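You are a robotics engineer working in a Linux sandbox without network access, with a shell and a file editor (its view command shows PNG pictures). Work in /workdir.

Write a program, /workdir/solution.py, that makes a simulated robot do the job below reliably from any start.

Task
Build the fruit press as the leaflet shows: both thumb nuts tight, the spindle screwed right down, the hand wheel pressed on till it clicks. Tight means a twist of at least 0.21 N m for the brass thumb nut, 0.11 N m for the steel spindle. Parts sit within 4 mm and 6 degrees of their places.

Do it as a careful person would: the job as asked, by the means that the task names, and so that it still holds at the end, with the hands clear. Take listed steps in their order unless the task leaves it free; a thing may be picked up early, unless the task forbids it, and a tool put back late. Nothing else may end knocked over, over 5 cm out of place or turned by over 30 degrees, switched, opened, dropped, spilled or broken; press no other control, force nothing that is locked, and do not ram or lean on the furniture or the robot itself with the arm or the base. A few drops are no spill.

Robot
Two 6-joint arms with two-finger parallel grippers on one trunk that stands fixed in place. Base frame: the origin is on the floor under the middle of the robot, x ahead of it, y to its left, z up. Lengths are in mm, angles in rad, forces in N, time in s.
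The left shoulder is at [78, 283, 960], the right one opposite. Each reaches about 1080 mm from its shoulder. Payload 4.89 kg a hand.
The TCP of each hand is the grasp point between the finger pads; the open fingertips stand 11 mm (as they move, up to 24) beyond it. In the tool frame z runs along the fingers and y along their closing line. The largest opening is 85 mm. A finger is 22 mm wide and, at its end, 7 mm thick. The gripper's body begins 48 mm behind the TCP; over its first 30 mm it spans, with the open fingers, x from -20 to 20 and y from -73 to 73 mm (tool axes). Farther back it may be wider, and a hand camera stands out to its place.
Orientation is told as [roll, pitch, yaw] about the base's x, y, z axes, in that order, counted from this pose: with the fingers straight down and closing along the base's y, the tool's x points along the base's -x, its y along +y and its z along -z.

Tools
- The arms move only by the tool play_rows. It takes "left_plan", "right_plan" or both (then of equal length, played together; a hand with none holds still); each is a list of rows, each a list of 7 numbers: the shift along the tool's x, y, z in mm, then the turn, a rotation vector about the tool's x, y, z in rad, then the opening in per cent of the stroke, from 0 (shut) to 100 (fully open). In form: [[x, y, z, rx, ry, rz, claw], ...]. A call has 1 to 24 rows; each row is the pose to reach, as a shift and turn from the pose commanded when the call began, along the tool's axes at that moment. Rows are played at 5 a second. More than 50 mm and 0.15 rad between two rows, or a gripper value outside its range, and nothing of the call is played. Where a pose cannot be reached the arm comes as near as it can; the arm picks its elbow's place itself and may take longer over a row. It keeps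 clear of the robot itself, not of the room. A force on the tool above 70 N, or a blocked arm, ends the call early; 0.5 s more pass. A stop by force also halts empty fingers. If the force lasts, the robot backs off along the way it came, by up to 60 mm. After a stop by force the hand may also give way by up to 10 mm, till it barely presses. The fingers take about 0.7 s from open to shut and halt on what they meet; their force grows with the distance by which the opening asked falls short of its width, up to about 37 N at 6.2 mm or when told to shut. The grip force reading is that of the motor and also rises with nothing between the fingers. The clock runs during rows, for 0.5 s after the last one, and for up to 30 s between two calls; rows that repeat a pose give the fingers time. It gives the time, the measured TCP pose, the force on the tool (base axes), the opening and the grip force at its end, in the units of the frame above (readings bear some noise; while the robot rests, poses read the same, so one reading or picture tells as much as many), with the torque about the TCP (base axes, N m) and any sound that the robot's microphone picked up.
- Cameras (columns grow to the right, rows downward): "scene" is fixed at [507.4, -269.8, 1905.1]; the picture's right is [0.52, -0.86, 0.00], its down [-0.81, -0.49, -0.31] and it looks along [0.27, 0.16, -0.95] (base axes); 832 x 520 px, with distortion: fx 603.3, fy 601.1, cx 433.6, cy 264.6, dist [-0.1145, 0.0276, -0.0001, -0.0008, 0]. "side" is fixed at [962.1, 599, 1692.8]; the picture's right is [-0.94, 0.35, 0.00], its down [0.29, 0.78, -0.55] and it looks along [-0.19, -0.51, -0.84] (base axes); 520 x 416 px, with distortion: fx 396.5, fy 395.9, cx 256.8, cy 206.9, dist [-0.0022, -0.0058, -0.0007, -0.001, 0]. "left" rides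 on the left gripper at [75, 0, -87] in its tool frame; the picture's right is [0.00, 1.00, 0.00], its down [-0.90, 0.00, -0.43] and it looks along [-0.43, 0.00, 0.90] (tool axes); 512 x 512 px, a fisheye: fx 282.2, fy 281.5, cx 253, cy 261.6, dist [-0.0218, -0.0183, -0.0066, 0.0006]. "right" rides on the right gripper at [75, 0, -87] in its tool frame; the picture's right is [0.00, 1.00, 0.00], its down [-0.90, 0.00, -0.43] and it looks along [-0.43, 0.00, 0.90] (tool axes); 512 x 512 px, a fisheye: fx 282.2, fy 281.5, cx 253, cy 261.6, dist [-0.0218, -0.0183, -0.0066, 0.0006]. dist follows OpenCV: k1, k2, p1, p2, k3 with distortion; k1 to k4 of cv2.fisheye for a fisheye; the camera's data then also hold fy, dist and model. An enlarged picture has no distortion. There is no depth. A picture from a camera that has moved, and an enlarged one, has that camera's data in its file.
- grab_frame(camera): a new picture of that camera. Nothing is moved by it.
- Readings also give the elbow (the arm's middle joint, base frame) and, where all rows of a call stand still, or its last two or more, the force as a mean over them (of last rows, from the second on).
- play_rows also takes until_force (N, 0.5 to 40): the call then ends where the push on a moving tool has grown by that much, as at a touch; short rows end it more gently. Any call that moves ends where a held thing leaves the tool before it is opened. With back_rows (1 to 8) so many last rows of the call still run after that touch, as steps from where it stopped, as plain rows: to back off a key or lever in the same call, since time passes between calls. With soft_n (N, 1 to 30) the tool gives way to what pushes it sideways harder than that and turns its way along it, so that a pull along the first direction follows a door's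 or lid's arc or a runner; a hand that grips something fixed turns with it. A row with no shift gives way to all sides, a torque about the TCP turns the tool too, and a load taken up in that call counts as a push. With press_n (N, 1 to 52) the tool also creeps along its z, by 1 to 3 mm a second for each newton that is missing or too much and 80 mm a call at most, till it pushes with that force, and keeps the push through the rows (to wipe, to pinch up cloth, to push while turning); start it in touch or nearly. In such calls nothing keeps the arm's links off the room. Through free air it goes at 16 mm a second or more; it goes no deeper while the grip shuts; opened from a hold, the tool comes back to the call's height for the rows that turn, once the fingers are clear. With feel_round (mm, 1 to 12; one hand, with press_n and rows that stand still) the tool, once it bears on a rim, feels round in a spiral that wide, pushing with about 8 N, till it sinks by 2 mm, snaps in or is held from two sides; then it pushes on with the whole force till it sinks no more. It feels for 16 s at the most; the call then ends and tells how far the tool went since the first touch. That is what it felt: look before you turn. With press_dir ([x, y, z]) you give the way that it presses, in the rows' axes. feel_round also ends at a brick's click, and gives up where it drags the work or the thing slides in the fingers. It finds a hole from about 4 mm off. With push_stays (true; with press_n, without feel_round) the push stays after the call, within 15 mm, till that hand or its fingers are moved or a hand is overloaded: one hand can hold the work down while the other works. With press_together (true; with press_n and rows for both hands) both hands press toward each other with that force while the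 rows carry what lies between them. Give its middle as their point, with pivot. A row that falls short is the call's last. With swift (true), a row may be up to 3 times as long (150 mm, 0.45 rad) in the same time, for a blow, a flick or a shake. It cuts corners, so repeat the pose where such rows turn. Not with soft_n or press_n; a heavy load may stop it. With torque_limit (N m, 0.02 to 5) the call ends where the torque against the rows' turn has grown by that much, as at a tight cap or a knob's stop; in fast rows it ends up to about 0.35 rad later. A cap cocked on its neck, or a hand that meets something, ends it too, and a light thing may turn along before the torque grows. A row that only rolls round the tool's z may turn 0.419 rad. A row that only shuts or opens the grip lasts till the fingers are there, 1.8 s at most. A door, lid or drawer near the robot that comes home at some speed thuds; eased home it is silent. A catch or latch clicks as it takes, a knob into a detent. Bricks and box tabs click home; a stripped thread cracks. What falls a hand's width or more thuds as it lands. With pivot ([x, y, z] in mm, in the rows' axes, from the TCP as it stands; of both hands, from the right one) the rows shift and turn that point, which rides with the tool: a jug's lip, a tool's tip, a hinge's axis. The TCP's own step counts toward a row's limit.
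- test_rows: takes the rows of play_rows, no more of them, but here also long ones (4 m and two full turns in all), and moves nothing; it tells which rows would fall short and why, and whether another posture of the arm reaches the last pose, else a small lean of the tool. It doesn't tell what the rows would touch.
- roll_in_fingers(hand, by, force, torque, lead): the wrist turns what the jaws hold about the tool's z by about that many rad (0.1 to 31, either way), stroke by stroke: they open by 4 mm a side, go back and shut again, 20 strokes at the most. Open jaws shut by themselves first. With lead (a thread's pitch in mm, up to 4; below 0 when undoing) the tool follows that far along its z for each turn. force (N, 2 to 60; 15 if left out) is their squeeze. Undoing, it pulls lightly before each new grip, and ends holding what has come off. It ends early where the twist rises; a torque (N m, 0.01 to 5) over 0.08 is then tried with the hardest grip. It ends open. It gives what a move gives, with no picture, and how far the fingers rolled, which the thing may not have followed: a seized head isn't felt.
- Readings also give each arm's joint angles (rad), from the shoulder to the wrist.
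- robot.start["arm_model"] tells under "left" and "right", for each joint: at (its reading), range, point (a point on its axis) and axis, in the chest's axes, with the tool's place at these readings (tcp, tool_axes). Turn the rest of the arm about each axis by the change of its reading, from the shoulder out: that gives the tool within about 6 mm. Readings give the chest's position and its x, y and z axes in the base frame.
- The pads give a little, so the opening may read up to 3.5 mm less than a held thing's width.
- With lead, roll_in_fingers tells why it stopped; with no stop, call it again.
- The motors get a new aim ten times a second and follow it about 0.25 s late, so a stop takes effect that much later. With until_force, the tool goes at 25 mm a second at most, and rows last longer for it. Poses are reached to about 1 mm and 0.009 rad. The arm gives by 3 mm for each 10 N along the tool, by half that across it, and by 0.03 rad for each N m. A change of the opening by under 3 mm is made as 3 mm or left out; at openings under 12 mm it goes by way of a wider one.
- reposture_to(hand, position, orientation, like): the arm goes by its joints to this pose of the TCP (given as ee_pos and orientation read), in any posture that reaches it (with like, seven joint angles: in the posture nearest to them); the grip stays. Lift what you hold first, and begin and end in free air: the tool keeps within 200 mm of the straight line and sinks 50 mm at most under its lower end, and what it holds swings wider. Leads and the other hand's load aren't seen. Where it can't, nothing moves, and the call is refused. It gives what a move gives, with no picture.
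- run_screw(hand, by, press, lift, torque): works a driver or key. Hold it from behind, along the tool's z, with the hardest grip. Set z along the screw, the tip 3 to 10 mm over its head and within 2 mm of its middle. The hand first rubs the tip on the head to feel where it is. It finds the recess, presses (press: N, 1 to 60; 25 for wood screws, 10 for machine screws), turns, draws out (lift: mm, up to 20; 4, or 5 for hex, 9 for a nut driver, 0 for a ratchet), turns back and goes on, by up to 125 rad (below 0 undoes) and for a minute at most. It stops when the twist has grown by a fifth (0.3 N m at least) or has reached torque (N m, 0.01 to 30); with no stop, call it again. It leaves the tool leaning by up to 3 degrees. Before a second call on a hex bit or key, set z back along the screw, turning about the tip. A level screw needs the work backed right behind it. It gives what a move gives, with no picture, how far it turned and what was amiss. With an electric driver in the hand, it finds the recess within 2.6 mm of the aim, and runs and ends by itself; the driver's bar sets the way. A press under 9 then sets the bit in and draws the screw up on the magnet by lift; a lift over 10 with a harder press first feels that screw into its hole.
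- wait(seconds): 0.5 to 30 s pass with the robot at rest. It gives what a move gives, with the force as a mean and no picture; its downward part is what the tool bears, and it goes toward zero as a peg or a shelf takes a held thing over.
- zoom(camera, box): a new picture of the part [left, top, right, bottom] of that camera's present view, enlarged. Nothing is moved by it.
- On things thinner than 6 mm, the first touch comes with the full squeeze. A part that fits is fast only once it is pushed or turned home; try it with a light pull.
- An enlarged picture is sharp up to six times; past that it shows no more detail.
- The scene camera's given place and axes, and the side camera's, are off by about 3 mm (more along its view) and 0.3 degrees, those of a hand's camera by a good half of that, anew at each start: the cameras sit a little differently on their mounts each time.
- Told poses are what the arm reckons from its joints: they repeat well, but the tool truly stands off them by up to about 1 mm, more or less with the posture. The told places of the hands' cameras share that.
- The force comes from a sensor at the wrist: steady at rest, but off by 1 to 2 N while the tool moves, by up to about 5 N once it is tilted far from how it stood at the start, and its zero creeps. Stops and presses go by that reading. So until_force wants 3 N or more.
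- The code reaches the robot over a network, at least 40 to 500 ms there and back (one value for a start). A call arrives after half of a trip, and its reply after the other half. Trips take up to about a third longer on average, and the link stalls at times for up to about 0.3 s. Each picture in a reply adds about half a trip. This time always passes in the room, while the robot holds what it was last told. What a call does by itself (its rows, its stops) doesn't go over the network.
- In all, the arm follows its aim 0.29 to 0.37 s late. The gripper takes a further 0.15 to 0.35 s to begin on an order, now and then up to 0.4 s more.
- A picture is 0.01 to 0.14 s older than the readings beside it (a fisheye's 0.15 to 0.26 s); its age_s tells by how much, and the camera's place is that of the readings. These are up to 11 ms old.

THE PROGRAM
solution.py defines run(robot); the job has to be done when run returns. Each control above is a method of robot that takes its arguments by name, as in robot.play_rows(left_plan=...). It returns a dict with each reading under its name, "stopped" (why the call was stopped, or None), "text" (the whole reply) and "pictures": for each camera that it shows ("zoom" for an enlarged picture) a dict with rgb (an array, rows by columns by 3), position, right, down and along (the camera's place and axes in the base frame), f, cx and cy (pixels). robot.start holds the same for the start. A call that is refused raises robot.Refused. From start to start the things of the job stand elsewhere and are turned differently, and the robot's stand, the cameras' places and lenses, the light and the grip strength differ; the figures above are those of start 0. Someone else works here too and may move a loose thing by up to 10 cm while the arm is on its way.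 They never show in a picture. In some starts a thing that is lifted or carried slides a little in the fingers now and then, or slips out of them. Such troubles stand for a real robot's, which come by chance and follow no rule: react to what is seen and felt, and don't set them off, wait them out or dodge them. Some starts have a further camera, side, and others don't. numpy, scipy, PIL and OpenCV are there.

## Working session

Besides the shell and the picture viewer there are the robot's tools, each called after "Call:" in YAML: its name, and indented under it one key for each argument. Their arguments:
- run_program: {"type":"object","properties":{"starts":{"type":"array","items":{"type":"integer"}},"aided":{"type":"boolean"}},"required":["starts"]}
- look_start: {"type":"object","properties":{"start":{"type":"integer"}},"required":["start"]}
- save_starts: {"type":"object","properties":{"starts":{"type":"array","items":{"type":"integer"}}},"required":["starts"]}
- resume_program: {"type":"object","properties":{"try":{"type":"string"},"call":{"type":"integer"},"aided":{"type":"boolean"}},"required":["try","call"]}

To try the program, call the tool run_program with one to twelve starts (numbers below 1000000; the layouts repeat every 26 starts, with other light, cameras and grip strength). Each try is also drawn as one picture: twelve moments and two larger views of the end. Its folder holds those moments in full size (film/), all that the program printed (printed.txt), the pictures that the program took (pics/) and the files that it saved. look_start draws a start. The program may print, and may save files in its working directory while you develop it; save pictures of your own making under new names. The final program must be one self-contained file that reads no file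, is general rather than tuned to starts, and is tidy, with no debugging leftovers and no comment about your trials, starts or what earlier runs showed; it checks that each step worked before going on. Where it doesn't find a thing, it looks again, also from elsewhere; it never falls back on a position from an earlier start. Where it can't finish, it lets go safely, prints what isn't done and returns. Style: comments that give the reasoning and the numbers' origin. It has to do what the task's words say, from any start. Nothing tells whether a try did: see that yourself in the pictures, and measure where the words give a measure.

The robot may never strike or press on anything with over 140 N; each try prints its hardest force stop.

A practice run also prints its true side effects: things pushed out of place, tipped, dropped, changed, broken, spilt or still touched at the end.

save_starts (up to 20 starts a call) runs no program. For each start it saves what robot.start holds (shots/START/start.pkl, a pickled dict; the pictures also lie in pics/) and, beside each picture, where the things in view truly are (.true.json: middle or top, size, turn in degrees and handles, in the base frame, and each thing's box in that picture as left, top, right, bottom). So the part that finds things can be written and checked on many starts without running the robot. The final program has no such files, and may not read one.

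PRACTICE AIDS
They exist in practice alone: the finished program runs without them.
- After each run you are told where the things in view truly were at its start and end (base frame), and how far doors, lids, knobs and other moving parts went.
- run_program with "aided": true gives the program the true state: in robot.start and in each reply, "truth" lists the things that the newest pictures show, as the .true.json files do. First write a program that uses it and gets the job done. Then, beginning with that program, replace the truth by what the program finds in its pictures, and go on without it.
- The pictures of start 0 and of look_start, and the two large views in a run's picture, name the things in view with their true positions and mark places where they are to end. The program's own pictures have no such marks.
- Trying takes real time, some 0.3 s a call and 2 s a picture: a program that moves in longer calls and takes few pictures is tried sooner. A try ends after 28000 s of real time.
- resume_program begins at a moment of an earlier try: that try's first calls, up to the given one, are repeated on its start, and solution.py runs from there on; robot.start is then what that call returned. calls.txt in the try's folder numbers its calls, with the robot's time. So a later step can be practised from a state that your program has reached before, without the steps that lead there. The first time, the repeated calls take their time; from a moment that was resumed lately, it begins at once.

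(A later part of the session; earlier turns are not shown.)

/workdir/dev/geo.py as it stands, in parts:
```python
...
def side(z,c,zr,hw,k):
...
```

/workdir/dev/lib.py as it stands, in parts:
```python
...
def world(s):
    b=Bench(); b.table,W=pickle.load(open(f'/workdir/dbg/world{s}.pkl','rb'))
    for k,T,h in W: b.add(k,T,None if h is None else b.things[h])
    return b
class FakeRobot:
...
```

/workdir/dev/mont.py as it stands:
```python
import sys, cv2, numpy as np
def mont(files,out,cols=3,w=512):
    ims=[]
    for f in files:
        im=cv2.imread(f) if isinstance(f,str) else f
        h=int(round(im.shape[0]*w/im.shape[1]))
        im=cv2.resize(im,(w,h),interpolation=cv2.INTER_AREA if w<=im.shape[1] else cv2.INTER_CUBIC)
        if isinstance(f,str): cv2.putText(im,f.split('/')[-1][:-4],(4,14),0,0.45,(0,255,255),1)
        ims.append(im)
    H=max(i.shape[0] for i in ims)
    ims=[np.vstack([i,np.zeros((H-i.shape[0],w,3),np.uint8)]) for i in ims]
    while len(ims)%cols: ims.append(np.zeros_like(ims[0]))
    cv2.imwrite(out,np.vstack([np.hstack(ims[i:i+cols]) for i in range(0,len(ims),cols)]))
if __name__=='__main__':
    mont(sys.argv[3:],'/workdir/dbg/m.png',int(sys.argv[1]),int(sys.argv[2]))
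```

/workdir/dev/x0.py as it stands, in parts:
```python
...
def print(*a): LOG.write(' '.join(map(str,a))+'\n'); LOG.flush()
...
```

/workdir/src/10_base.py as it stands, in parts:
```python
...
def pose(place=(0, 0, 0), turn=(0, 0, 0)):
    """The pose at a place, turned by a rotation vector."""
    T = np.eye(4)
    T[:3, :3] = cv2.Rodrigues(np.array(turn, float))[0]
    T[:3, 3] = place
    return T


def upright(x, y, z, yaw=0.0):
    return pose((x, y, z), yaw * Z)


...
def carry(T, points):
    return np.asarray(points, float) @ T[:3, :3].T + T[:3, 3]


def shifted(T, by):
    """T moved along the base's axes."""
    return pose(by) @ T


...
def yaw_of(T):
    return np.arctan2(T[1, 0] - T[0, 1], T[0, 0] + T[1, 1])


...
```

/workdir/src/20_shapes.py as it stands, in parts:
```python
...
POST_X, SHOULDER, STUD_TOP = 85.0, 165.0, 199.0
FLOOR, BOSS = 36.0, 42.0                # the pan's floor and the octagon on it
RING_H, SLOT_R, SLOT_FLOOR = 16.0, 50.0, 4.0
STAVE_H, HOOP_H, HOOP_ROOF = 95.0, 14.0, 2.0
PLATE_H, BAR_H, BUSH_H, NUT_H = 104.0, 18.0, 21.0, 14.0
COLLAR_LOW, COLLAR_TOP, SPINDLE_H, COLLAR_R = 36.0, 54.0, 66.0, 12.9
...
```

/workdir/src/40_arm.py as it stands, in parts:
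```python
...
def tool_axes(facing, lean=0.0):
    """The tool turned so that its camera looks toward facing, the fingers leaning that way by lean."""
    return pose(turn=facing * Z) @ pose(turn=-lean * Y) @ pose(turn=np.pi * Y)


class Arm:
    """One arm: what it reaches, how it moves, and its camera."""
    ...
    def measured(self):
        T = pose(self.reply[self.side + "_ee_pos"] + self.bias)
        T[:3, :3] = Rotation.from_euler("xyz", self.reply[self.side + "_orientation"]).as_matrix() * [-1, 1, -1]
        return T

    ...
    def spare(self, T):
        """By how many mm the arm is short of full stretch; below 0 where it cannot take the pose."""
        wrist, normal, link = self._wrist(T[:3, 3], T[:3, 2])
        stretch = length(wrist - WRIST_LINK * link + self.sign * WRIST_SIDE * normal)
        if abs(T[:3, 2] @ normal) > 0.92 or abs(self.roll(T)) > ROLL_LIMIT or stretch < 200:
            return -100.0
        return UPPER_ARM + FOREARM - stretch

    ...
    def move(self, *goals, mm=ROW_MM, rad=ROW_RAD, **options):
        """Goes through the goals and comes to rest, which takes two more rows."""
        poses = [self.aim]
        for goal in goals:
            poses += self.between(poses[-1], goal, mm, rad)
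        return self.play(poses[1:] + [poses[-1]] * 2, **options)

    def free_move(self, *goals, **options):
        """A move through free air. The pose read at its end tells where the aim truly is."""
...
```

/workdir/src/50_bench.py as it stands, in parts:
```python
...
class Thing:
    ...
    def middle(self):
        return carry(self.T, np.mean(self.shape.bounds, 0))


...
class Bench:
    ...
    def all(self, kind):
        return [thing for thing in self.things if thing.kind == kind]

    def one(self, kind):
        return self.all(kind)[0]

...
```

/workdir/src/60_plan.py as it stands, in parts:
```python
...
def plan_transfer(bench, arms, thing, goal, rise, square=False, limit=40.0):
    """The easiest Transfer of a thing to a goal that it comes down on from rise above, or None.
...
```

```bash
cd /workdir; cat src/50_bench.py src/60_plan.py; cat dev/lib.py dev/t9.py dev/surveyonly.py dev/build.py
```

```text
# ---------------------------------------------------------------- what stands on the table

# The ways a part can rest on a flat top, each with the middle of its footprint at the origin.
STANDING = np.eye(4)
RESTS = {"spindle": [pose(COLLAR_R * Z, Y * np.pi / 2) @ pose(-SPINDLE_H / 2 * Z)],
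         "stave": [pose(4 * Z, X * np.pi / 2) @ pose(-STAVE_H / 2 * Z)]}
SEEN = 0.3          # the share of its edges that a thing must show; bare table gives under 0.2
BALL = 58.0         # the radius of the arm's wrist joints


class Thing:
    def __init__(self, kind, T):
        self.kind, self.shape, self.T = kind, SHAPES[kind], T
        self.fitted = kind == "pan"         # it is part of the press
        self.holder = None                  # the rack, block or pan that it stands in

    @property
    def middle(self):
        return carry(self.T, np.mean(self.shape.bounds, 0))


def box_round(shape, T):
    return carry(T, list(itertools.product(*zip(*shape.bounds))))


def enlarged(robot, camera):
    """The table's region in a fixed camera's enlarged pictures, at about 1 mm a pixel."""
    lens = robot.start["pictures"][camera]
    frame = np.array(lens["rgb"].shape[1::-1])
    xs, ys = np.meshgrid(np.arange(540, 1260, 30), np.arange(-800, 640, 30))
    local = carry(inverse(camera_pose(lens)), np.c_[xs.ravel(), ys.ravel(), np.full(xs.size, TABLE_Z)])
    local = local[length(local[:, :2]) < 1.1 * local[:, 2]]
    matrix = np.array([[lens["f"], 0, lens["cx"]], [0, lens["fy"], lens["cy"]], [0, 0, 1]])
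    pixels = cv2.projectPoints(local, np.zeros(3), np.zeros(3), matrix, np.array(lens["dist"], float))[0][:, 0]
    pixels = pixels[((pixels > 0) & (pixels < frame)).all(1)]
    size = frame * min(1, 0.9 * lens["f"] / np.median(local[:, 2]))
    low = np.minimum(pixels.min(0), frame - size)
    high = np.maximum(low, pixels.max(0) - size)
    corners = itertools.product(*(np.linspace(a, b, int(np.ceil((b - a) / (0.9 * s))) + 1)
                                  for a, b, s in zip(low, high, size)))
    boxes = [[int(edge) for edge in (*corner, *(corner + size))] for corner in corners
             if (np.abs(pixels - corner - size / 2) < 0.45 * size).all(1).any()]
    return stitch([robot.zoom(camera=camera, box=box)["pictures"]["zoom"] for box in boxes])


def search(view, shape, rests, low, high, yaws=None, cell=2.0):
    """The best pose of a shape resting between low and high, and the share of its edges that show."""
    best = None, 0.0
    for rest in rests:
        reach = length(carry(rest, shape.edges[:, :3])[:, :2]).max()
        turn = min(0.15, 4 * cell / reach) if shape.period or rest[2, 2] < 0.9 else 0
        for rank, T in enumerate(spot(view, shape, rest, low, high, yaws, cell)):
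            T, quality = fit(view, shape, T, [3 * cell, 3 * cell, 0, 0, 0, turn], pose((T @ inverse(rest))[:3, 3]))
            shown = len(view.visible(shape, T)[0]) / len(shape.outline(carry(inverse(T), view.eye))[0])
            # A few edges fit by chance; so do the poorer matches of the coarse search.
            best = max(best, (T, quality * min(1, shown + 0.4) - 0.02 * rank), key=lambda pair: pair[1])
    return best


class Bench:
    """The table and the things on it."""

    def __init__(self):
        self.table = None
        self.things = []

    def all(self, kind):
        return [thing for thing in self.things if thing.kind == kind]

    def one(self, kind):
        return self.all(kind)[0]

    def shapes(self, *but, near=None):
        return [(thing.shape, thing.T) for thing in self.things
                if thing not in but and (near is None or length(thing.middle[:2] - near[:2]) < 260)]

    def add(self, kind, T, holder=None):
        self.things.append(Thing(kind, T))
        self.things[-1].holder = holder
        return self.things[-1]

    def put(self, thing, T):
        """Moves a thing in the plan, with all that stands in it."""
        for other in self.things:
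            if other.holder is thing:
                self.put(other, T @ inverse(thing.T) @ other.T)
        thing.T = T

    def on_table(self, points, margin):
        return (np.abs(carry(inverse(self.table), points)[..., :2]) < TABLE_HALF - margin).all()

    # -- finding things

    def find(self, view, kind, but=(), near=None, reach=150.0):
        """Where one more thing of this kind is, anywhere on the table or near a place; None if it doesn't show."""
        low, high = self.table[:2, 3] - TABLE_HALF + 12, self.table[:2, 3] + TABLE_HALF - 12
        if near is not None:
            low, high = np.maximum(low, near[:2] - reach), np.minimum(high, near[:2] + reach)
        if (high - low).min() < 10:
            return None
        view = view.without(self.shapes(*but) + [(SHAPES["table"], self.table)])
        yaws = np.arange(-0.6, 0.6, 0.03) if kind == "print" else None        # the leaflet faces the robot
        cell = {"print": 4.0, "pan": 4.0}.get(kind, 2.0)
        T, quality = search(view, SHAPES[kind], RESTS.get(kind, [STANDING]), low, high, yaws, cell)
        note("find", kind, T, quality)
        # The spindle mirrors the table, which hides half of its outline.
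        return T if quality > (SEEN if kind == "spindle" else SEEN + 0.12) else None

    def survey(self, views):
        """Finds everything, the large things first; takes further views only while something is missing."""
        missing = ["pan", "full rack", "full rack", "ring", "hoop", "bar", "print", "wheel", "plate", "block",
                   "nut", "nut", "spindle"]
        for view in views:
            if self.table is None:
                # The table stands square before the robot, its front edge within arm's reach.
                T, quality = search(view, SHAPES["table"], [STANDING], (800, -400), (1200, 400), [0], 5.0)
                if quality < SEEN:
                    continue
                self.table = T
            missing = [kind for kind in missing if not self._enter(view, kind)]
            if not missing:
                return
        if missing != ["print"]:
            raise Trouble("not found on the table: " + ", ".join(missing))

    def _enter(self, view, kind):
        if kind == "spindle":
            for block in self.all("block"):
                T, quality = fit(view, SHAPES[kind], block.T @ BLOCK_HOLE, [3, 3, 0, 0, 0, 0], others=self.shapes())
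                note("spindle in block", quality)
                if quality > SEEN + 0.12:
                    return self.add(kind, block.T @ BLOCK_HOLE, block)
        T = self.find(view, kind)
        if T is not None and kind == "full rack":
            rack = self.add("rack", T)
            return [self.add("stave", T @ slot, rack) for slot in RACK_SLOTS]
        return T is not None and self.add("leaflet" if kind == "print" else kind, T)

    # -- keeping clear

    def clearance(self, arm, T, gap, but=(), load=None, limit=20.0):
        """The room round the fingertips, and round the rest of the hand, its load and the wrist."""
        skin = gripper_shape(gap).skin
        tips = skin[:, 2] > -5
        groups = [carry(T, skin[tips]), carry(T, skin[~tips])]
        if load is not None:
            groups[1] = np.vstack([groups[1], carry(T @ load[1], load[0].skin)])
        groups.append(arm.joints(T))
        rooms = []
        for points, radius in zip(groups, (0, 0, BALL)):
            low, high = points.min(0), points.max(0)
            room = min(limit + radius, low[2] - TABLE_Z)
            for thing in self.things:
                corners = box_round(thing.shape, thing.T)
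                if thing not in but and (corners.min(0) < high + room).all() and (corners.max(0) > low - room).all():
                    room = thing.shape.distance(carry(inverse(thing.T), points), room)
            rooms.append(room - radius)
        return rooms[0], min(rooms[1:])


# ---------------------------------------------------------------- choosing grips and ways

# Where each part may be pinched: the point between the pads, the way the camera looks, the width
# there, and the lowest that a fingertip may go. That is 2.5 mm over what the part stands on or,
# for the ring, over the pan's octagon; for the wheel over its spokes.
PINCHES = {
    "ring": [((0, SLOT_R, 12), 0, 18, 7.6)],
    "stave": [((x, 0, STAVE_H - 13), 0, 8, STAVE_H - 27) for x in (0, -7, 7)]
    + [((0, 0, STAVE_H - 13), np.pi / 2, 30, STAVE_H - 27)],
    "hoop": [((0, 51.3, 9), 0, 19, 2.5)],
    "plate": [((0, 0, PLATE_H - 14), 0, 18, PLATE_H - 30)],
    "bar": [((0, 0, 12), 0, 28, 2.5)],
    "nut": [((0, 0, 9.5), 0, 29, 3.0)],
    "spindle": [((0, 0, 45), 0, 26, COLLAR_LOW + 1.5)],
    "wheel": [((0, 0, 17), 0, 25, 10.0)],
}
LEANS = np.radians([0, 15, -15, 30, -30, 45, -45, 60, -60, 72, -72])
LOOK_FROM = 60.0    # from this far back the camera sees a part over the fingertips
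CLEAR_TOP = TABLE_Z + PLATE_H + 12      # above every loose part, wherever someone may have put it
NO_WAY = 1e3


class Grip:
    """How a hand holds a part: the tool's pose in the part's frame."""

    def __init__(self, point, facing, width, lowest, lean, lying=False):
        # A leaning pad dips a corner: it is 11 mm from its middle to its side.
        slant = np.pi / 2 - abs(lean) if lying else abs(lean)
        depth = point[2] - lowest if not lying else 10.0
        bite = np.clip((depth - 11 * np.sin(slant)) / np.cos(slant), 1.0, 14.0)
        self.pose = pose(point) @ tool_axes(facing, lean) @ pose((bite - fingertip(width)) * Z)
        self.width, self.lean = width, lean
        self.cost = (lean / 0.5) ** 2 + 0.1 * abs(point[0])


def grips(kind, lying=False):
    return sorted((Grip(point, facing + flip, width, lowest, lean, lying)
                   for point, facing, width, lowest in PINCHES[kind] for lean in LEANS
                   for flip in ((0, np.pi) if point[0] or point[1] else (0,))), key=lambda grip: grip.cost)


def alike(shape, T):
    """The poses that look like T; for a round part, one every 15 degrees."""
    step = shape.period or np.pi / 12
    return [T @ upright(0, 0, 0, step * k) for k in range(round(2 * np.pi / step))]


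def back(T, by):
    return T @ pose(-by * Z)


def station_cost(bench, arm, thing, T, grip, rise, limit):
    """How hard it is to hold a thing at T, to move it up by rise, and to draw the open hand back."""
    tool = T @ grip.pose
    if abs(tool[2, 1]) > 0.15 or tool[2, 2] > -0.25:    # the fingers close level and point down
        return NO_WAY
    spare = min(arm.spare(pose_) for pose_ in (tool, shifted(tool, rise * Z), back(tool, LOOK_FROM)))
    cost = 4 * np.exp(-spare / 15) + 0.25 * abs(arm.roll(tool)) + 0.3 * (grip.lean > 0)
    if spare < 5 or cost > limit:
        return NO_WAY
    was, thing.T = thing.T, T
    checks = [(back(tool, by), grip.width + 10, ()) for by in (0, 15, 35, LOOK_FROM)]
    checks += [(shifted(tool, up * Z), grip.width, (thing,)) for up in np.linspace(0, rise, int(rise / 15) + 2)]
    tips, rest = np.inf, np.inf
    for pose_, gap, but in checks:
        tips, rest = np.minimum((tips, rest), bench.clearance(arm, pose_, gap, but))
        if tips < 1.0 or rest < 2.5:
            break
    thing.T = was
    return cost + 3 * np.exp(-tips / 1.5) + 14 * np.exp(-rest / 3.5) if tips >= 1.0 and rest >= 2.5 else NO_WAY


def best_station(bench, arm, thing, T, grip, rise, limit):
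    """Of the poses that look like T the one that is easiest with this grip, and its cost."""
    best = limit, None
    for variant in sorted(alike(thing.shape, T), key=lambda variant: abs(arm.roll(variant @ grip.pose))):
        cost = station_cost(bench, arm, thing, variant, grip, rise, best[0])
        if cost < best[0]:
            best = cost, variant
    return best


def lift_of(thing):
    """How far a thing must go straight up to be free of what it stands in."""
    return {"rack": RACK_H - 8, "block": BLOCK_H - 6}.get(thing.holder and thing.holder.kind, 0) + 12


class Transfer:
    """One hand's way of bringing a thing from start to goal."""

    def __init__(self, cost, arm, grip, start, goal):
        self.cost, self.arm, self.grip, self.start, self.goal = cost, arm, grip, start, goal


def plan_transfer(bench, arms, thing, goal, rise, square=False, limit=40.0):
    """The easiest Transfer of a thing to a goal that it comes down on from rise above, or None.

    With square the tool's z must be the part's axis, as it has to be for screwing.
    """
    best = None
    for grip in grips(thing.kind, lying=tilt_of(thing.T) > 1):
        for arm in arms:
            if grip.cost >= limit or square and grip.lean:
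                continue
            take, start = best_station(bench, arm, thing, thing.T, grip, lift_of(thing), limit - grip.cost)
            if start is not None:
                leave, end = best_station(bench, arm, thing, goal, grip, rise, limit - grip.cost - take)
                if end is not None:
                    limit = grip.cost + take + leave
                    best = Transfer(limit, arm, grip, start, end)
    return best


def plan_route(bench, arm, start, goal, gap, held=None, hold=None):
    """Waypoints from start to goal: up, across at the lowest height that is clear, and down."""
    but, load = ((held,), (held.shape, hold)) if held else ((), None)
    known = {}

    def room(T):
        return min(bench.clearance(arm, T, gap, but, load, 12.0))

    def free(A, B, need):
        key = (A.round(2).tobytes(), B.round(2).tobytes())
        if key not in known:
            poses = arm.between(A, B, 10.0, 0.07)
            known[key] = all(arm.spare(T) > 3 for T in poses) and all(room(T) >= need for T in poses[::-1])
        return known[key]

    def lowest(T):
        return min(box_round(*part)[:, 2].min() for part in
                   [(gripper_shape(gap), T)][:0] + ([(held.shape, T @ hold)] if held else [])) if held \
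            else carry(T, gripper_shape(gap).skin)[:, 2].min()

    needs = [min(3.0, room(T) - 0.5) for T in (start, goal)]
    floor = max(T[2, 3] + CLEAR_TOP - lowest(T) for T in (start, goal))
    if apart(start, goal) < 40 and free(start, goal, min(needs)):
        return [goal]
    across = np.cross(unit((goal - start)[:3, 3] * [1, 1, 0]), Z)
    for z in np.arange(floor, 1160, 25):
        ends = [arm.within_reach(shifted(T, max(0, z - T[2, 3]) * Z)) for T in (start, goal)]
        if not (free(start, ends[0], needs[0]) and free(ends[1], goal, needs[1])):
            continue
        if free(*ends, 11.0):
            return ends + [goal]
        middle = arm.between(*ends, 5.0, 0.05)
        for side in (80, -80, 160, -160):
            via = arm.within_reach(shifted(middle[len(middle) // 2], side * across))
            if free(ends[0], via, 11.0) and free(via, ends[1], 11.0):
                return [ends[0], via, ends[1], goal]
    return None
import glob, sys, pickle, time, json
import numpy as np, cv2
np.set_printoptions(suppress=True,precision=2,linewidth=200)
for f in sorted(glob.glob('/workdir/src/*.py')): exec(compile(open(f).read(),f,'exec'))
sys.path.insert(0,'/workdir/dev')
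from mont import mont
def vz(z,mount=None):
    v=View(z['rgb'],camera_pose(z),z['f'],(z['cx'],z['cy'])); v.tool=v.camera@inverse(CAMERA)
    if mount is not None: v.camera=v.tool@mount
    return v
def overlay(v,items,k=1.0,txt=None):
    im=cv2.resize(np.uint8(np.clip(v.rgb[:,:,::-1],0,255)),None,fx=k,fy=k,interpolation=cv2.INTER_CUBIC)
    for j,it in enumerate(items):
        P=it if isinstance(it,np.ndarray) else v.visible(*it)[0]
        for u in v.project(P):
            if np.abs(u).max()<9000: cv2.circle(im,tuple(np.int32(((u+.5)*k-.5)*16)),13,[(0,255,255),(255,0,255),(255,255,0),(0,0,255)][j%4],-1,cv2.LINE_AA,4)
    if txt: cv2.putText(im,txt,(4,18),0,0.6,(0,0,0),3); cv2.putText(im,txt,(4,18),0,0.6,(255,255,255),1)
    return im
def six(T): return np.r_[T[:3,3],np.degrees(turn_of(T))]
def hv(d):
    v=View(d['rgb'],d['camera'],d['f'],d['centre']); v.tool=d['tool']; v.blockers=[(gripper_shape(d['gap']),v.tool,0.7)]; return v
def scene(s):
    f=glob.glob(f'/workdir/runs/*_start{s}/scene.pkl')
    if f:
        D=pickle.load(open(f[0],'rb')); return View(D['rgb'],D['camera'],D['f'],D['centre'],np.float32(D['known']))
    return stitch(pickle.load(open(f'/workdir/runs/008_start{s}/data.pkl','rb'))['tiles'])
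def note(*a): pass
def keep(*a,**k): pass
def world(s):
    b=Bench(); b.table,W=pickle.load(open(f'/workdir/dbg/world{s}.pkl','rb'))
    for k,T,h in W: b.add(k,T,None if h is None else b.things[h])
    return b
class FakeRobot:
    def __init__(self,s): self.start=pickle.load(open(f'/workdir/shots/{s}/start.pkl','rb'))
exec(open('/workdir/dev/lib.py').read())
LOG=[]
def note(*a): LOG.append(f'{a[1] if a[0]=="find" else "inblock"} {a[-1]:.2f}')
def scene(s):
    f=glob.glob(f'runs/*_start{s}/scene.pkl')
    if f:
        D=pickle.load(open(f[0],'rb')); return View(D['rgb'],D['camera'],D['f'],D['centre'],np.float32(D['known']))
    return stitch(pickle.load(open(f'runs/008_start{s}/data.pkl','rb'))['tiles'])
if __name__=='__main__':
  for s in map(int,sys.argv[1:]):
    v=scene(s); b=Bench(); LOG.clear(); t0=time.time()
    try: b.survey([v])
    except Trouble as e: print('FAIL',e)
    tr=sum([json.load(open(f))['things'] if isinstance(json.load(open(f)),dict) else json.load(open(f)) for f in glob.glob(f'shots/{s}/pics/*.true.json')],[])
    err=[]
    for t in b.things:
        c=[x['centre'][:2] for x in tr if x['name'].endswith(t.kind)]
        if c: err.append((t.middle[:2]-c)[np.argmin(length(t.middle[:2]-c))])
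    err=np.array(err); med=np.median(err,0)
    print(s,' '.join(LOG),'| off',med,'max dev %.1f'%length(err-med).max(),'%.1fs'%(time.time()-t0))
    pickle.dump((shifted(b.table,np.r_[-med,0]),[(t.kind,shifted(t.T,np.r_[-med,0]),b.things.index(t.holder) if t.holder else None) for t in b.things]),open(f'dbg/world{s}.pkl','wb'))
import pickle
def note(*a):
    with open('log.txt','a') as f: print(*[np.round(x[:3,3],1) if isinstance(x,np.ndarray) and x.shape==(4,4) else np.round(x,2) if isinstance(x,(float,np.ndarray)) else x for x in a],file=f)
def run(robot):
    arms=[Arm(robot,s) for s in ('left','right')]
    for a in arms: a.free_move(pose((340,a.sign*560,1050))@tool_axes(0))
    b=Bench(); v=enlarged(robot,'scene')
    D=dict(rgb=np.uint8(np.clip(v.rgb,0,255)),camera=v.camera,f=v.f,centre=v.centre,known=np.uint8(v.known))
    pickle.dump(D,open('scene.pkl','wb'))
import glob,sys
src=''.join(open(f).read() for f in sorted(glob.glob('/workdir/src/*.py')))
for extra in sys.argv[1:]: src+='\n\n'+open('/workdir/dev/'+extra).read()
open('/workdir/solution.py','w').write(src.rstrip('\n')+'\n')
```

View /workdir/start0/pics/000_scene.png

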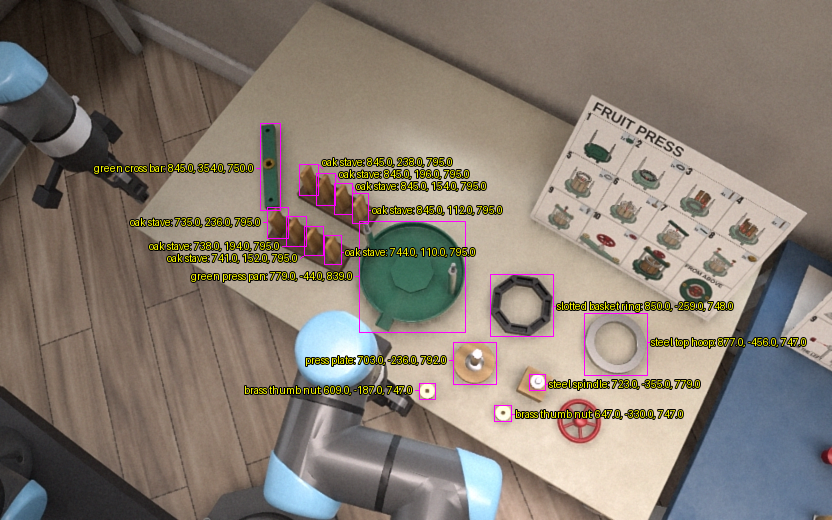

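```bash
cd /workdir; cat > dev/t12.py <<'E'
exec(open('/workdir/dev/lib.py').read())
for s in range(18):
    b=world(s); r=FakeRobot(s); arms=[Arm(r,x) for x in ('left','right')]
    p=b.one('pan').T
    def sp(pt): return [int(a.spare(pose(carry(p,pt))@tool_axes(np.arctan2(*(carry(p,pt)-a.base)[1::-1])))) for a in arms]
    print(s,'front',int(b.table[0,3]-350),'pan',np.int32(p[:2,3]),int(np.degrees(yaw_of(p))),'nutA',sp((85,0,210)),'nutB',sp((-85,0,210)),'spin',sp((0,0,240)),'|',
      ' '.join(f"{t.kind[:3]}({int(t.middle[0])},{int(t.middle[1])})" for t in b.things if t.kind not in('stave','pan')))
E
python3 dev/t12.py
```

```text
0 front 580 pan [790 -42] -85 nutA [-24, 96] nutB [73, 32] spin [17, 58] | rac(844,174) rac(739,172) rin(850,-258) hoo(877,-455) bar(843,351) lea(1133,-393) whe(708,-462) pla(703,-235) blo(723,-354) nut(609,-186) nut(647,-329) spi(723,-354)
1 front 578 pan [ 806 -138] -88 nutA [-91, 114] nutB [9, 60] spin [-46, 81] | rac(739,113) rac(899,101) rin(858,-351) hoo(870,-602) bar(863,270) lea(1110,-426) whe(656,-530) pla(706,-310) blo(726,-422) nut(654,-400) nut(625,-232) spi(726,-422)
2 front 580 pan [809 -56] -97 nutA [-34, 99] nutB [35, 10] spin [-5, 48] | rac(852,184) rac(728,218) rin(870,-256) hoo(851,-473) bar(598,76) lea(1150,-436) whe(685,-541) pla(707,-234) blo(697,-360) nut(630,-156) nut(623,-289) spi(697,-360)
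3 front 581 pan [795 -10] -89 nutA [-5, 85] nutB [77, 6] spin [29, 39] | rac(928,240) rac(752,257) rin(847,-259) hoo(875,-460) bar(646,268) whe(742,-417) pla(625,-219) blo(726,-286) nut(622,-148) nut(654,-348) spi(729,-174)
4 front 630 pan [847 -90] -93 nutA [-88, 69] nutB [-6, -1] spin [-53, 28] | rac(930,163) rac(804,139) rin(901,-387) hoo(917,-590) bar(723,218) lea(1147,-370) whe(720,-573) pla(763,-259) blo(774,-411) nut(680,-248) nut(691,-350) spi(774,-411)
5 front 579 pan [707 -15] 92 nutA [152, 79] nutB [57, 160] spin [97, 113] | rac(899,225) rac(767,258) rin(864,-224) hoo(857,-395) bar(639,211) lea(1101,-231) whe(649,-425) pla(713,-181) blo(708,-333) nut(727,-267) nut(629,-199) spi(708,-333)
6 front 581 pan [ 806 -138] -87 nutA [-93, 112] nutB [10, 61] spin [-47, 80] | rac(876,100) rac(761,83) rin(876,-392) hoo(848,-587) bar(686,138) lea(1079,-433) whe(649,-567) pla(731,-319) blo(725,-434) nut(638,-255) nut(632,-411) spi(779,-469)
7 front 579 pan [ 816 -102] -98 nutA [-65, 108] nutB [7, 23] spin [-34, 59] | rac(682,130) rac(846,125) rin(868,-306) hoo(846,-595) bar(870,285) lea(1086,-477) whe(667,-487) pla(723,-302) blo(723,-387) nut(631,-293) nut(619,-219) spi(828,-449)
8 front 628 pan [ 842 -107] -92 nutA [-95, 78] nutB [-9, 11] spin [-58, 39] | rac(946,126) rac(808,144) rin(916,-329) hoo(940,-573) bar(707,189) lea(1185,-455) whe(717,-573) pla(694,-277) blo(777,-387) nut(656,-83) nut(675,-400) spi(779,-304)
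9 front 582 pan [787 -67] -90 nutA [-31, 113] nutB [58, 42] spin [7, 71] | rac(761,226) rac(912,192) rin(847,-255) hoo(834,-512) bar(632,211) lea(1092,-410) whe(681,-502) pla(715,-236) blo(726,-335) nut(618,-127) nut(620,-222) spi(825,-380)
10 front 629 pan [856  -5] -88 nutA [-53, 27] nutB [27, -44] spin [-18, -14] | rac(800,219) rac(910,262) rin(927,-191) hoo(907,-436) bar(706,256) lea(1133,-260) whe(723,-432) pla(789,-178) blo(813,-289) nut(681,-198) nut(675,-117) spi(813,-289)
11 front 581 pan [792 -51] -87 nutA [-30, 99] nutB [65, 33] spin [11, 60] | rac(926,187) rac(755,170) rin(862,-265) hoo(866,-446) bar(669,185) lea(1121,-272) whe(700,-481) pla(699,-223) blo(720,-328) nut(617,-165) nut(657,-317) spi(720,-328)
12 front 629 pan [865 -14] -87 nutA [-66, 22] nutB [17, -46] spin [-30, -17] | rac(916,227) rac(769,236) rin(892,-216) hoo(905,-489) bar(671,222) whe(751,-471) pla(760,-198) blo(766,-301) nut(669,-320) nut(678,-266) spi(766,-301)
13 front 580 pan [804  42] -90 nutA [15, 56] nutB [88, -30] spin [45, 6] | rac(847,258) rac(752,285) rin(862,-175) hoo(871,-351) bar(655,276) lea(1112,-203) whe(701,-365) pla(638,-164) blo(725,-243) nut(718,-150) nut(632,-79) spi(725,-243)
14 front 629 pan [867   2] -93 nutA [-53, 20] nutB [14, -63] spin [-24, -27] | rac(814,219) rac(898,230) rin(900,-208) hoo(877,-399) bar(716,292) lea(1130,-346) whe(720,-429) pla(774,-186) blo(777,-282) nut(699,-67) nut(689,-164) spi(707,-319)
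15 front 679 pan [1053   63] 91 nutA [-131, -243] nutB [-192, -175] spin [-166, -214] | rac(942,295) rac(742,143) rin(964,-204) hoo(928,-348) bar(907,66) lea(1188,-304) whe(762,-403) pla(816,-54) blo(825,-236) nut(724,-154) nut(718,-306) spi(808,-159)
16 front 581 pan [804  39] 175 nutA [128, 81] nutB [-22, -51] spin [44, 7] | rac(727,301) rac(821,297) rin(875,-196) hoo(840,-365) bar(934,306) lea(1133,-231) whe(670,-371) pla(722,-138) blo(673,-236) nut(652,38) nut(633,-67) spi(673,-236)
17 front 630 pan [855 -46] -94 nutA [-68, 50] nutB [4, -29] spin [-37, 4] | rac(886,213) rac(791,184) rin(910,-260) hoo(917,-497) bar(714,211) lea(1161,-378) whe(744,-492) pla(768,-250) blo(702,-354) nut(679,-155) nut(681,-59) spi(702,-354)
```

```bash
cd /workdir; cat > dev/x1.py <<'E'
def note(*a):
    with open('log.txt','a') as f: print(*[np.round(x[:3,3],1) if isinstance(x,np.ndarray) and x.shape==(4,4) else np.round(x,2) if isinstance(x,(float,np.ndarray)) else x for x in a],file=f)
def run(robot):
    arms=[Arm(robot,s) for s in ('left','right')]
    for a in arms: a.free_move(pose((340,a.sign*560,1050))@tool_axes(0))
    a=arms[0]
    c=np.array([795,-10,740.])
    T=pose(c+[-70,0,39+11])@tool_axes(0)
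    a.free_move(shifted(T,250*Z),shifted(T,20*Z))
    print(a.move(T,mm=8,until_force=5),a.force)
    for k in range(6):
        st=a.move(shifted(T,[-15*(k+1),0,0]),mm=5)
        print(st,a.measured[:3,3].round(1),a.force,a.torque,a.gap)
    a.move(shifted(a.aim,[10,0,0]),mm=5)
    a.free_move(shifted(a.aim,250*Z))
    robot.grab_frame(camera='scene')
E
python3 dev/build.py x1.py
```

```text
(no output)
```

Call:
run_program:
  starts: [3]
  aided: true

```text
start 3: the program ran to its end; ended at 32 s after 14 calls; force stops 0; side effects: none; picture: runs/010_start3/film.png
truly, at the start (base frame, mm): green press pan middle [784.0, -10.0, 839.0], turned -90.0 degrees; slotted basket ring middle [845.0, -259.0, 748.0], turned -96.0 degrees; oak stave middle [753.0, 320.0, 795.0], turned 1.0 degrees; oak stave middle [753.0, 278.0, 795.0], turned 1.0 degrees; oak stave middle [754.0, 236.0, 795.0], turned 1.0 degrees; oak stave middle [754.0, 194.0, 795.0], turned 1.0 degrees; oak stave middle [912.0, 301.0, 795.0], turned 15.0 degrees; oak stave middle [923.0, 261.0, 795.0], turned 15.0 degrees; oak stave middle [934.0, 220.0, 795.0], turned 15.0 degrees; oak stave middle [945.0, 180.0, 795.0], turned 15.0 degrees; steel top hoop middle [872.0, -460.0, 747.0], turned -92.0 degrees; press plate middle [624.0, -218.0, 792.0], turned -178.0 degrees; green cross bar middle [647.0, 269.0, 750.0], turned -75.0 degrees; brass thumb nut middle [653.0, -347.0, 747.0], turned -37.0 degrees; brass thumb nut middle [622.0, -147.0, 747.0], turned -91.0 degrees; steel spindle middle [725.0, -178.0, 753.0], turned -111.0 degrees
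truly, at the end (base frame, mm): green press pan middle [712.0, -9.0, 839.0], turned -89.0 degrees; slotted basket ring middle [845.0, -259.0, 748.0], turned -96.0 degrees; oak stave middle [753.0, 320.0, 795.0], turned 1.0 degrees; oak stave middle [753.0, 278.0, 795.0], turned 1.0 degrees; oak stave middle [754.0, 236.0, 795.0], turned 1.0 degrees; oak stave middle [754.0, 194.0, 795.0], turned 1.0 degrees; oak stave middle [912.0, 301.0, 795.0], turned 15.0 degrees; oak stave middle [923.0, 261.0, 795.0], turned 15.0 degrees; oak stave middle [934.0, 220.0, 795.0], turned 15.0 degrees; oak stave middle [945.0, 180.0, 795.0], turned 15.0 degrees; steel top hoop middle [872.0, -460.0, 747.0], turned -92.0 degrees; press plate middle [624.0, -218.0, 792.0], turned -178.0 degrees; green cross bar middle [647.0, 269.0, 750.0], turned -75.0 degrees; brass thumb nut middle [653.0, -347.0, 747.0], turned -37.0 degrees; brass thumb nut middle [622.0, -147.0, 747.0], turned -91.0 degrees; steel spindle middle [725.0, -178.0, 753.0], turned -111.0 degrees
None [-0.3 -0.1  0.5]
None [716.   -9.6 793. ] [17.6  0.3  1.6] [-0.02 -0.15 -0.1 ] 85.1
None [702.1  -9.4 794.8] [19.6  0.2  5.4] [ 0.07 -0.12 -0.01] 86.0
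None [686.8  -9.5 795.5] [19.5  1.2  6. ] [-0.05  0.    0.07] 86.4
None [672.   -9.4 795.1] [20.5  0.5  5.3] [0.02 0.   0.  ] 86.8
None [657.8  -9.5 795.1] [20.  -0.2  5.8] [ 0.1  -0.1   0.05] 87.1
None [642.1  -9.6 795.2] [19.1  0.7  5.9] [ 0.   -0.05  0.02] 87.1
```

```bash
cd /workdir
cat > dev/t13.py <<'E'
exec(open('/workdir/dev/lib.py').read())
def slot(k): return upright(0,0,0,k*np.pi/4)@pose((SLOT_R,0,FLOOR+SLOT_FLOOR),Z*np.pi/2)
STEPS=[('ring',pose(FLOOR*Z),25,False)]+[('stave',slot(k),25,False) for k in range(8)]+[('hoop',pose((FLOOR+SLOT_FLOOR+STAVE_H-12)*Z),25,False),('plate',pose(BOSS*Z),110,False),('bar',pose(SHOULDER*Z),45,False),('nut',pose((85,0,SHOULDER+BAR_H)),30,True),('nut',pose((-85,0,SHOULDER+BAR_H)),30,True),('spindle',pose((SHOULDER+BUSH_H-COLLAR_LOW)*Z),48,True),('wheel',pose((SHOULDER+BUSH_H-COLLAR_LOW+COLLAR_TOP)*Z),25,True)]
for s in map(int,sys.argv[1:]):
    b=world(s); r=FakeRobot(s); arms=[Arm(r,x) for x in ('left','right')]
    pan=b.one('pan'); out=[]; t0=time.time()
    for kind,local,rise,sq in STEPS:
        best=None; t1=time.time()
        for th in [t for t in b.all(kind) if not t.fitted][:2 if kind=='nut' else 1]:
            tr=plan_transfer(b,arms,th,pan.T@local,rise,sq,best[1].cost if best else 40)
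            if tr: best=th,tr
        if best: th,tr=best; out.append(f'{kind[:3]}:{tr.arm.side[0]}{int(round(np.degrees(tr.grip.lean)))}w{tr.grip.width}c{tr.cost:.0f}t{time.time()-t1:.0f}')
        else: out.append(kind[:3]+f':NONE t{time.time()-t1:.0f}')
        th.T=pan.T@local; th.fitted=True; th.holder=pan
    print(s,' '.join(out),'%.0fs'%(time.time()-t0),flush=True)
E
python3 dev/t13.py 0 5 & python3 dev/t13.py 1 16; wait
```

```text
1 rin:r0w18c2t2 sta:r-30w30c6t3 sta:r0w8c6t4 sta:r0w8c6t4 sta:r0w8c6t5 sta:r45w8c8t4 sta:l-15w8c8t7 sta:l15w8c8t5 sta:l15w8c8t3 hoo:r0w19c1t2 pla:r0w18c6t25 bar:l30w28c4t0 nut:r0w29c1t1 nut:r0w29c1t0 spi:r0w26c2t0 whe:r0w25c0t0 68s
0 rin:r0w18c2t2 sta:l-30w30c6t2 sta:NONE t2 sta:l15w8c7t3 sta:l0w8c6t3 sta:r45w8c9t8 sta:l0w8c6t8 sta:l0w8c5t5 sta:l0w8c6t4 hoo:r0w19c1t2 pla:r0w18c6t27 bar:l-15w28c3t0 nut:r0w29c1t1 nut:l0w29c1t0 spi:r0w26c2t1 whe:r0w25c1t0 69s
16 rin:r0w18c1t1 sta:l0w30c5t2 sta:l0w8c5t3 sta:l0w8c6t4 sta:l0w8c7t6 sta:l45w8c9t5 sta:l0w8c6t5 sta:l0w8c5t2 sta:l0w8c5t3 hoo:r0w19c1t2 pla:l30w18c7t27 bar:l0w28c2t0 nut:l0w29c1t2 nut:NONE t1 spi:l0w26c4t1 whe:NONE t0 64s
5 rin:r0w18c2t2 sta:l-15w30c6t2 sta:l0w8c6t4 sta:l0w8c6t4 sta:l0w8c5t3 sta:NONE t3 sta:l0w8c6t5 sta:l0w8c5t4 sta:l0w8c5t4 hoo:r0w19c1t2 pla:r0w18c6t30 bar:r0w28c2t0 nut:l0w29c1t1 nut:r0w29c1t0 spi:r0w26c2t0 whe:r0w25c0t0 65s
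```

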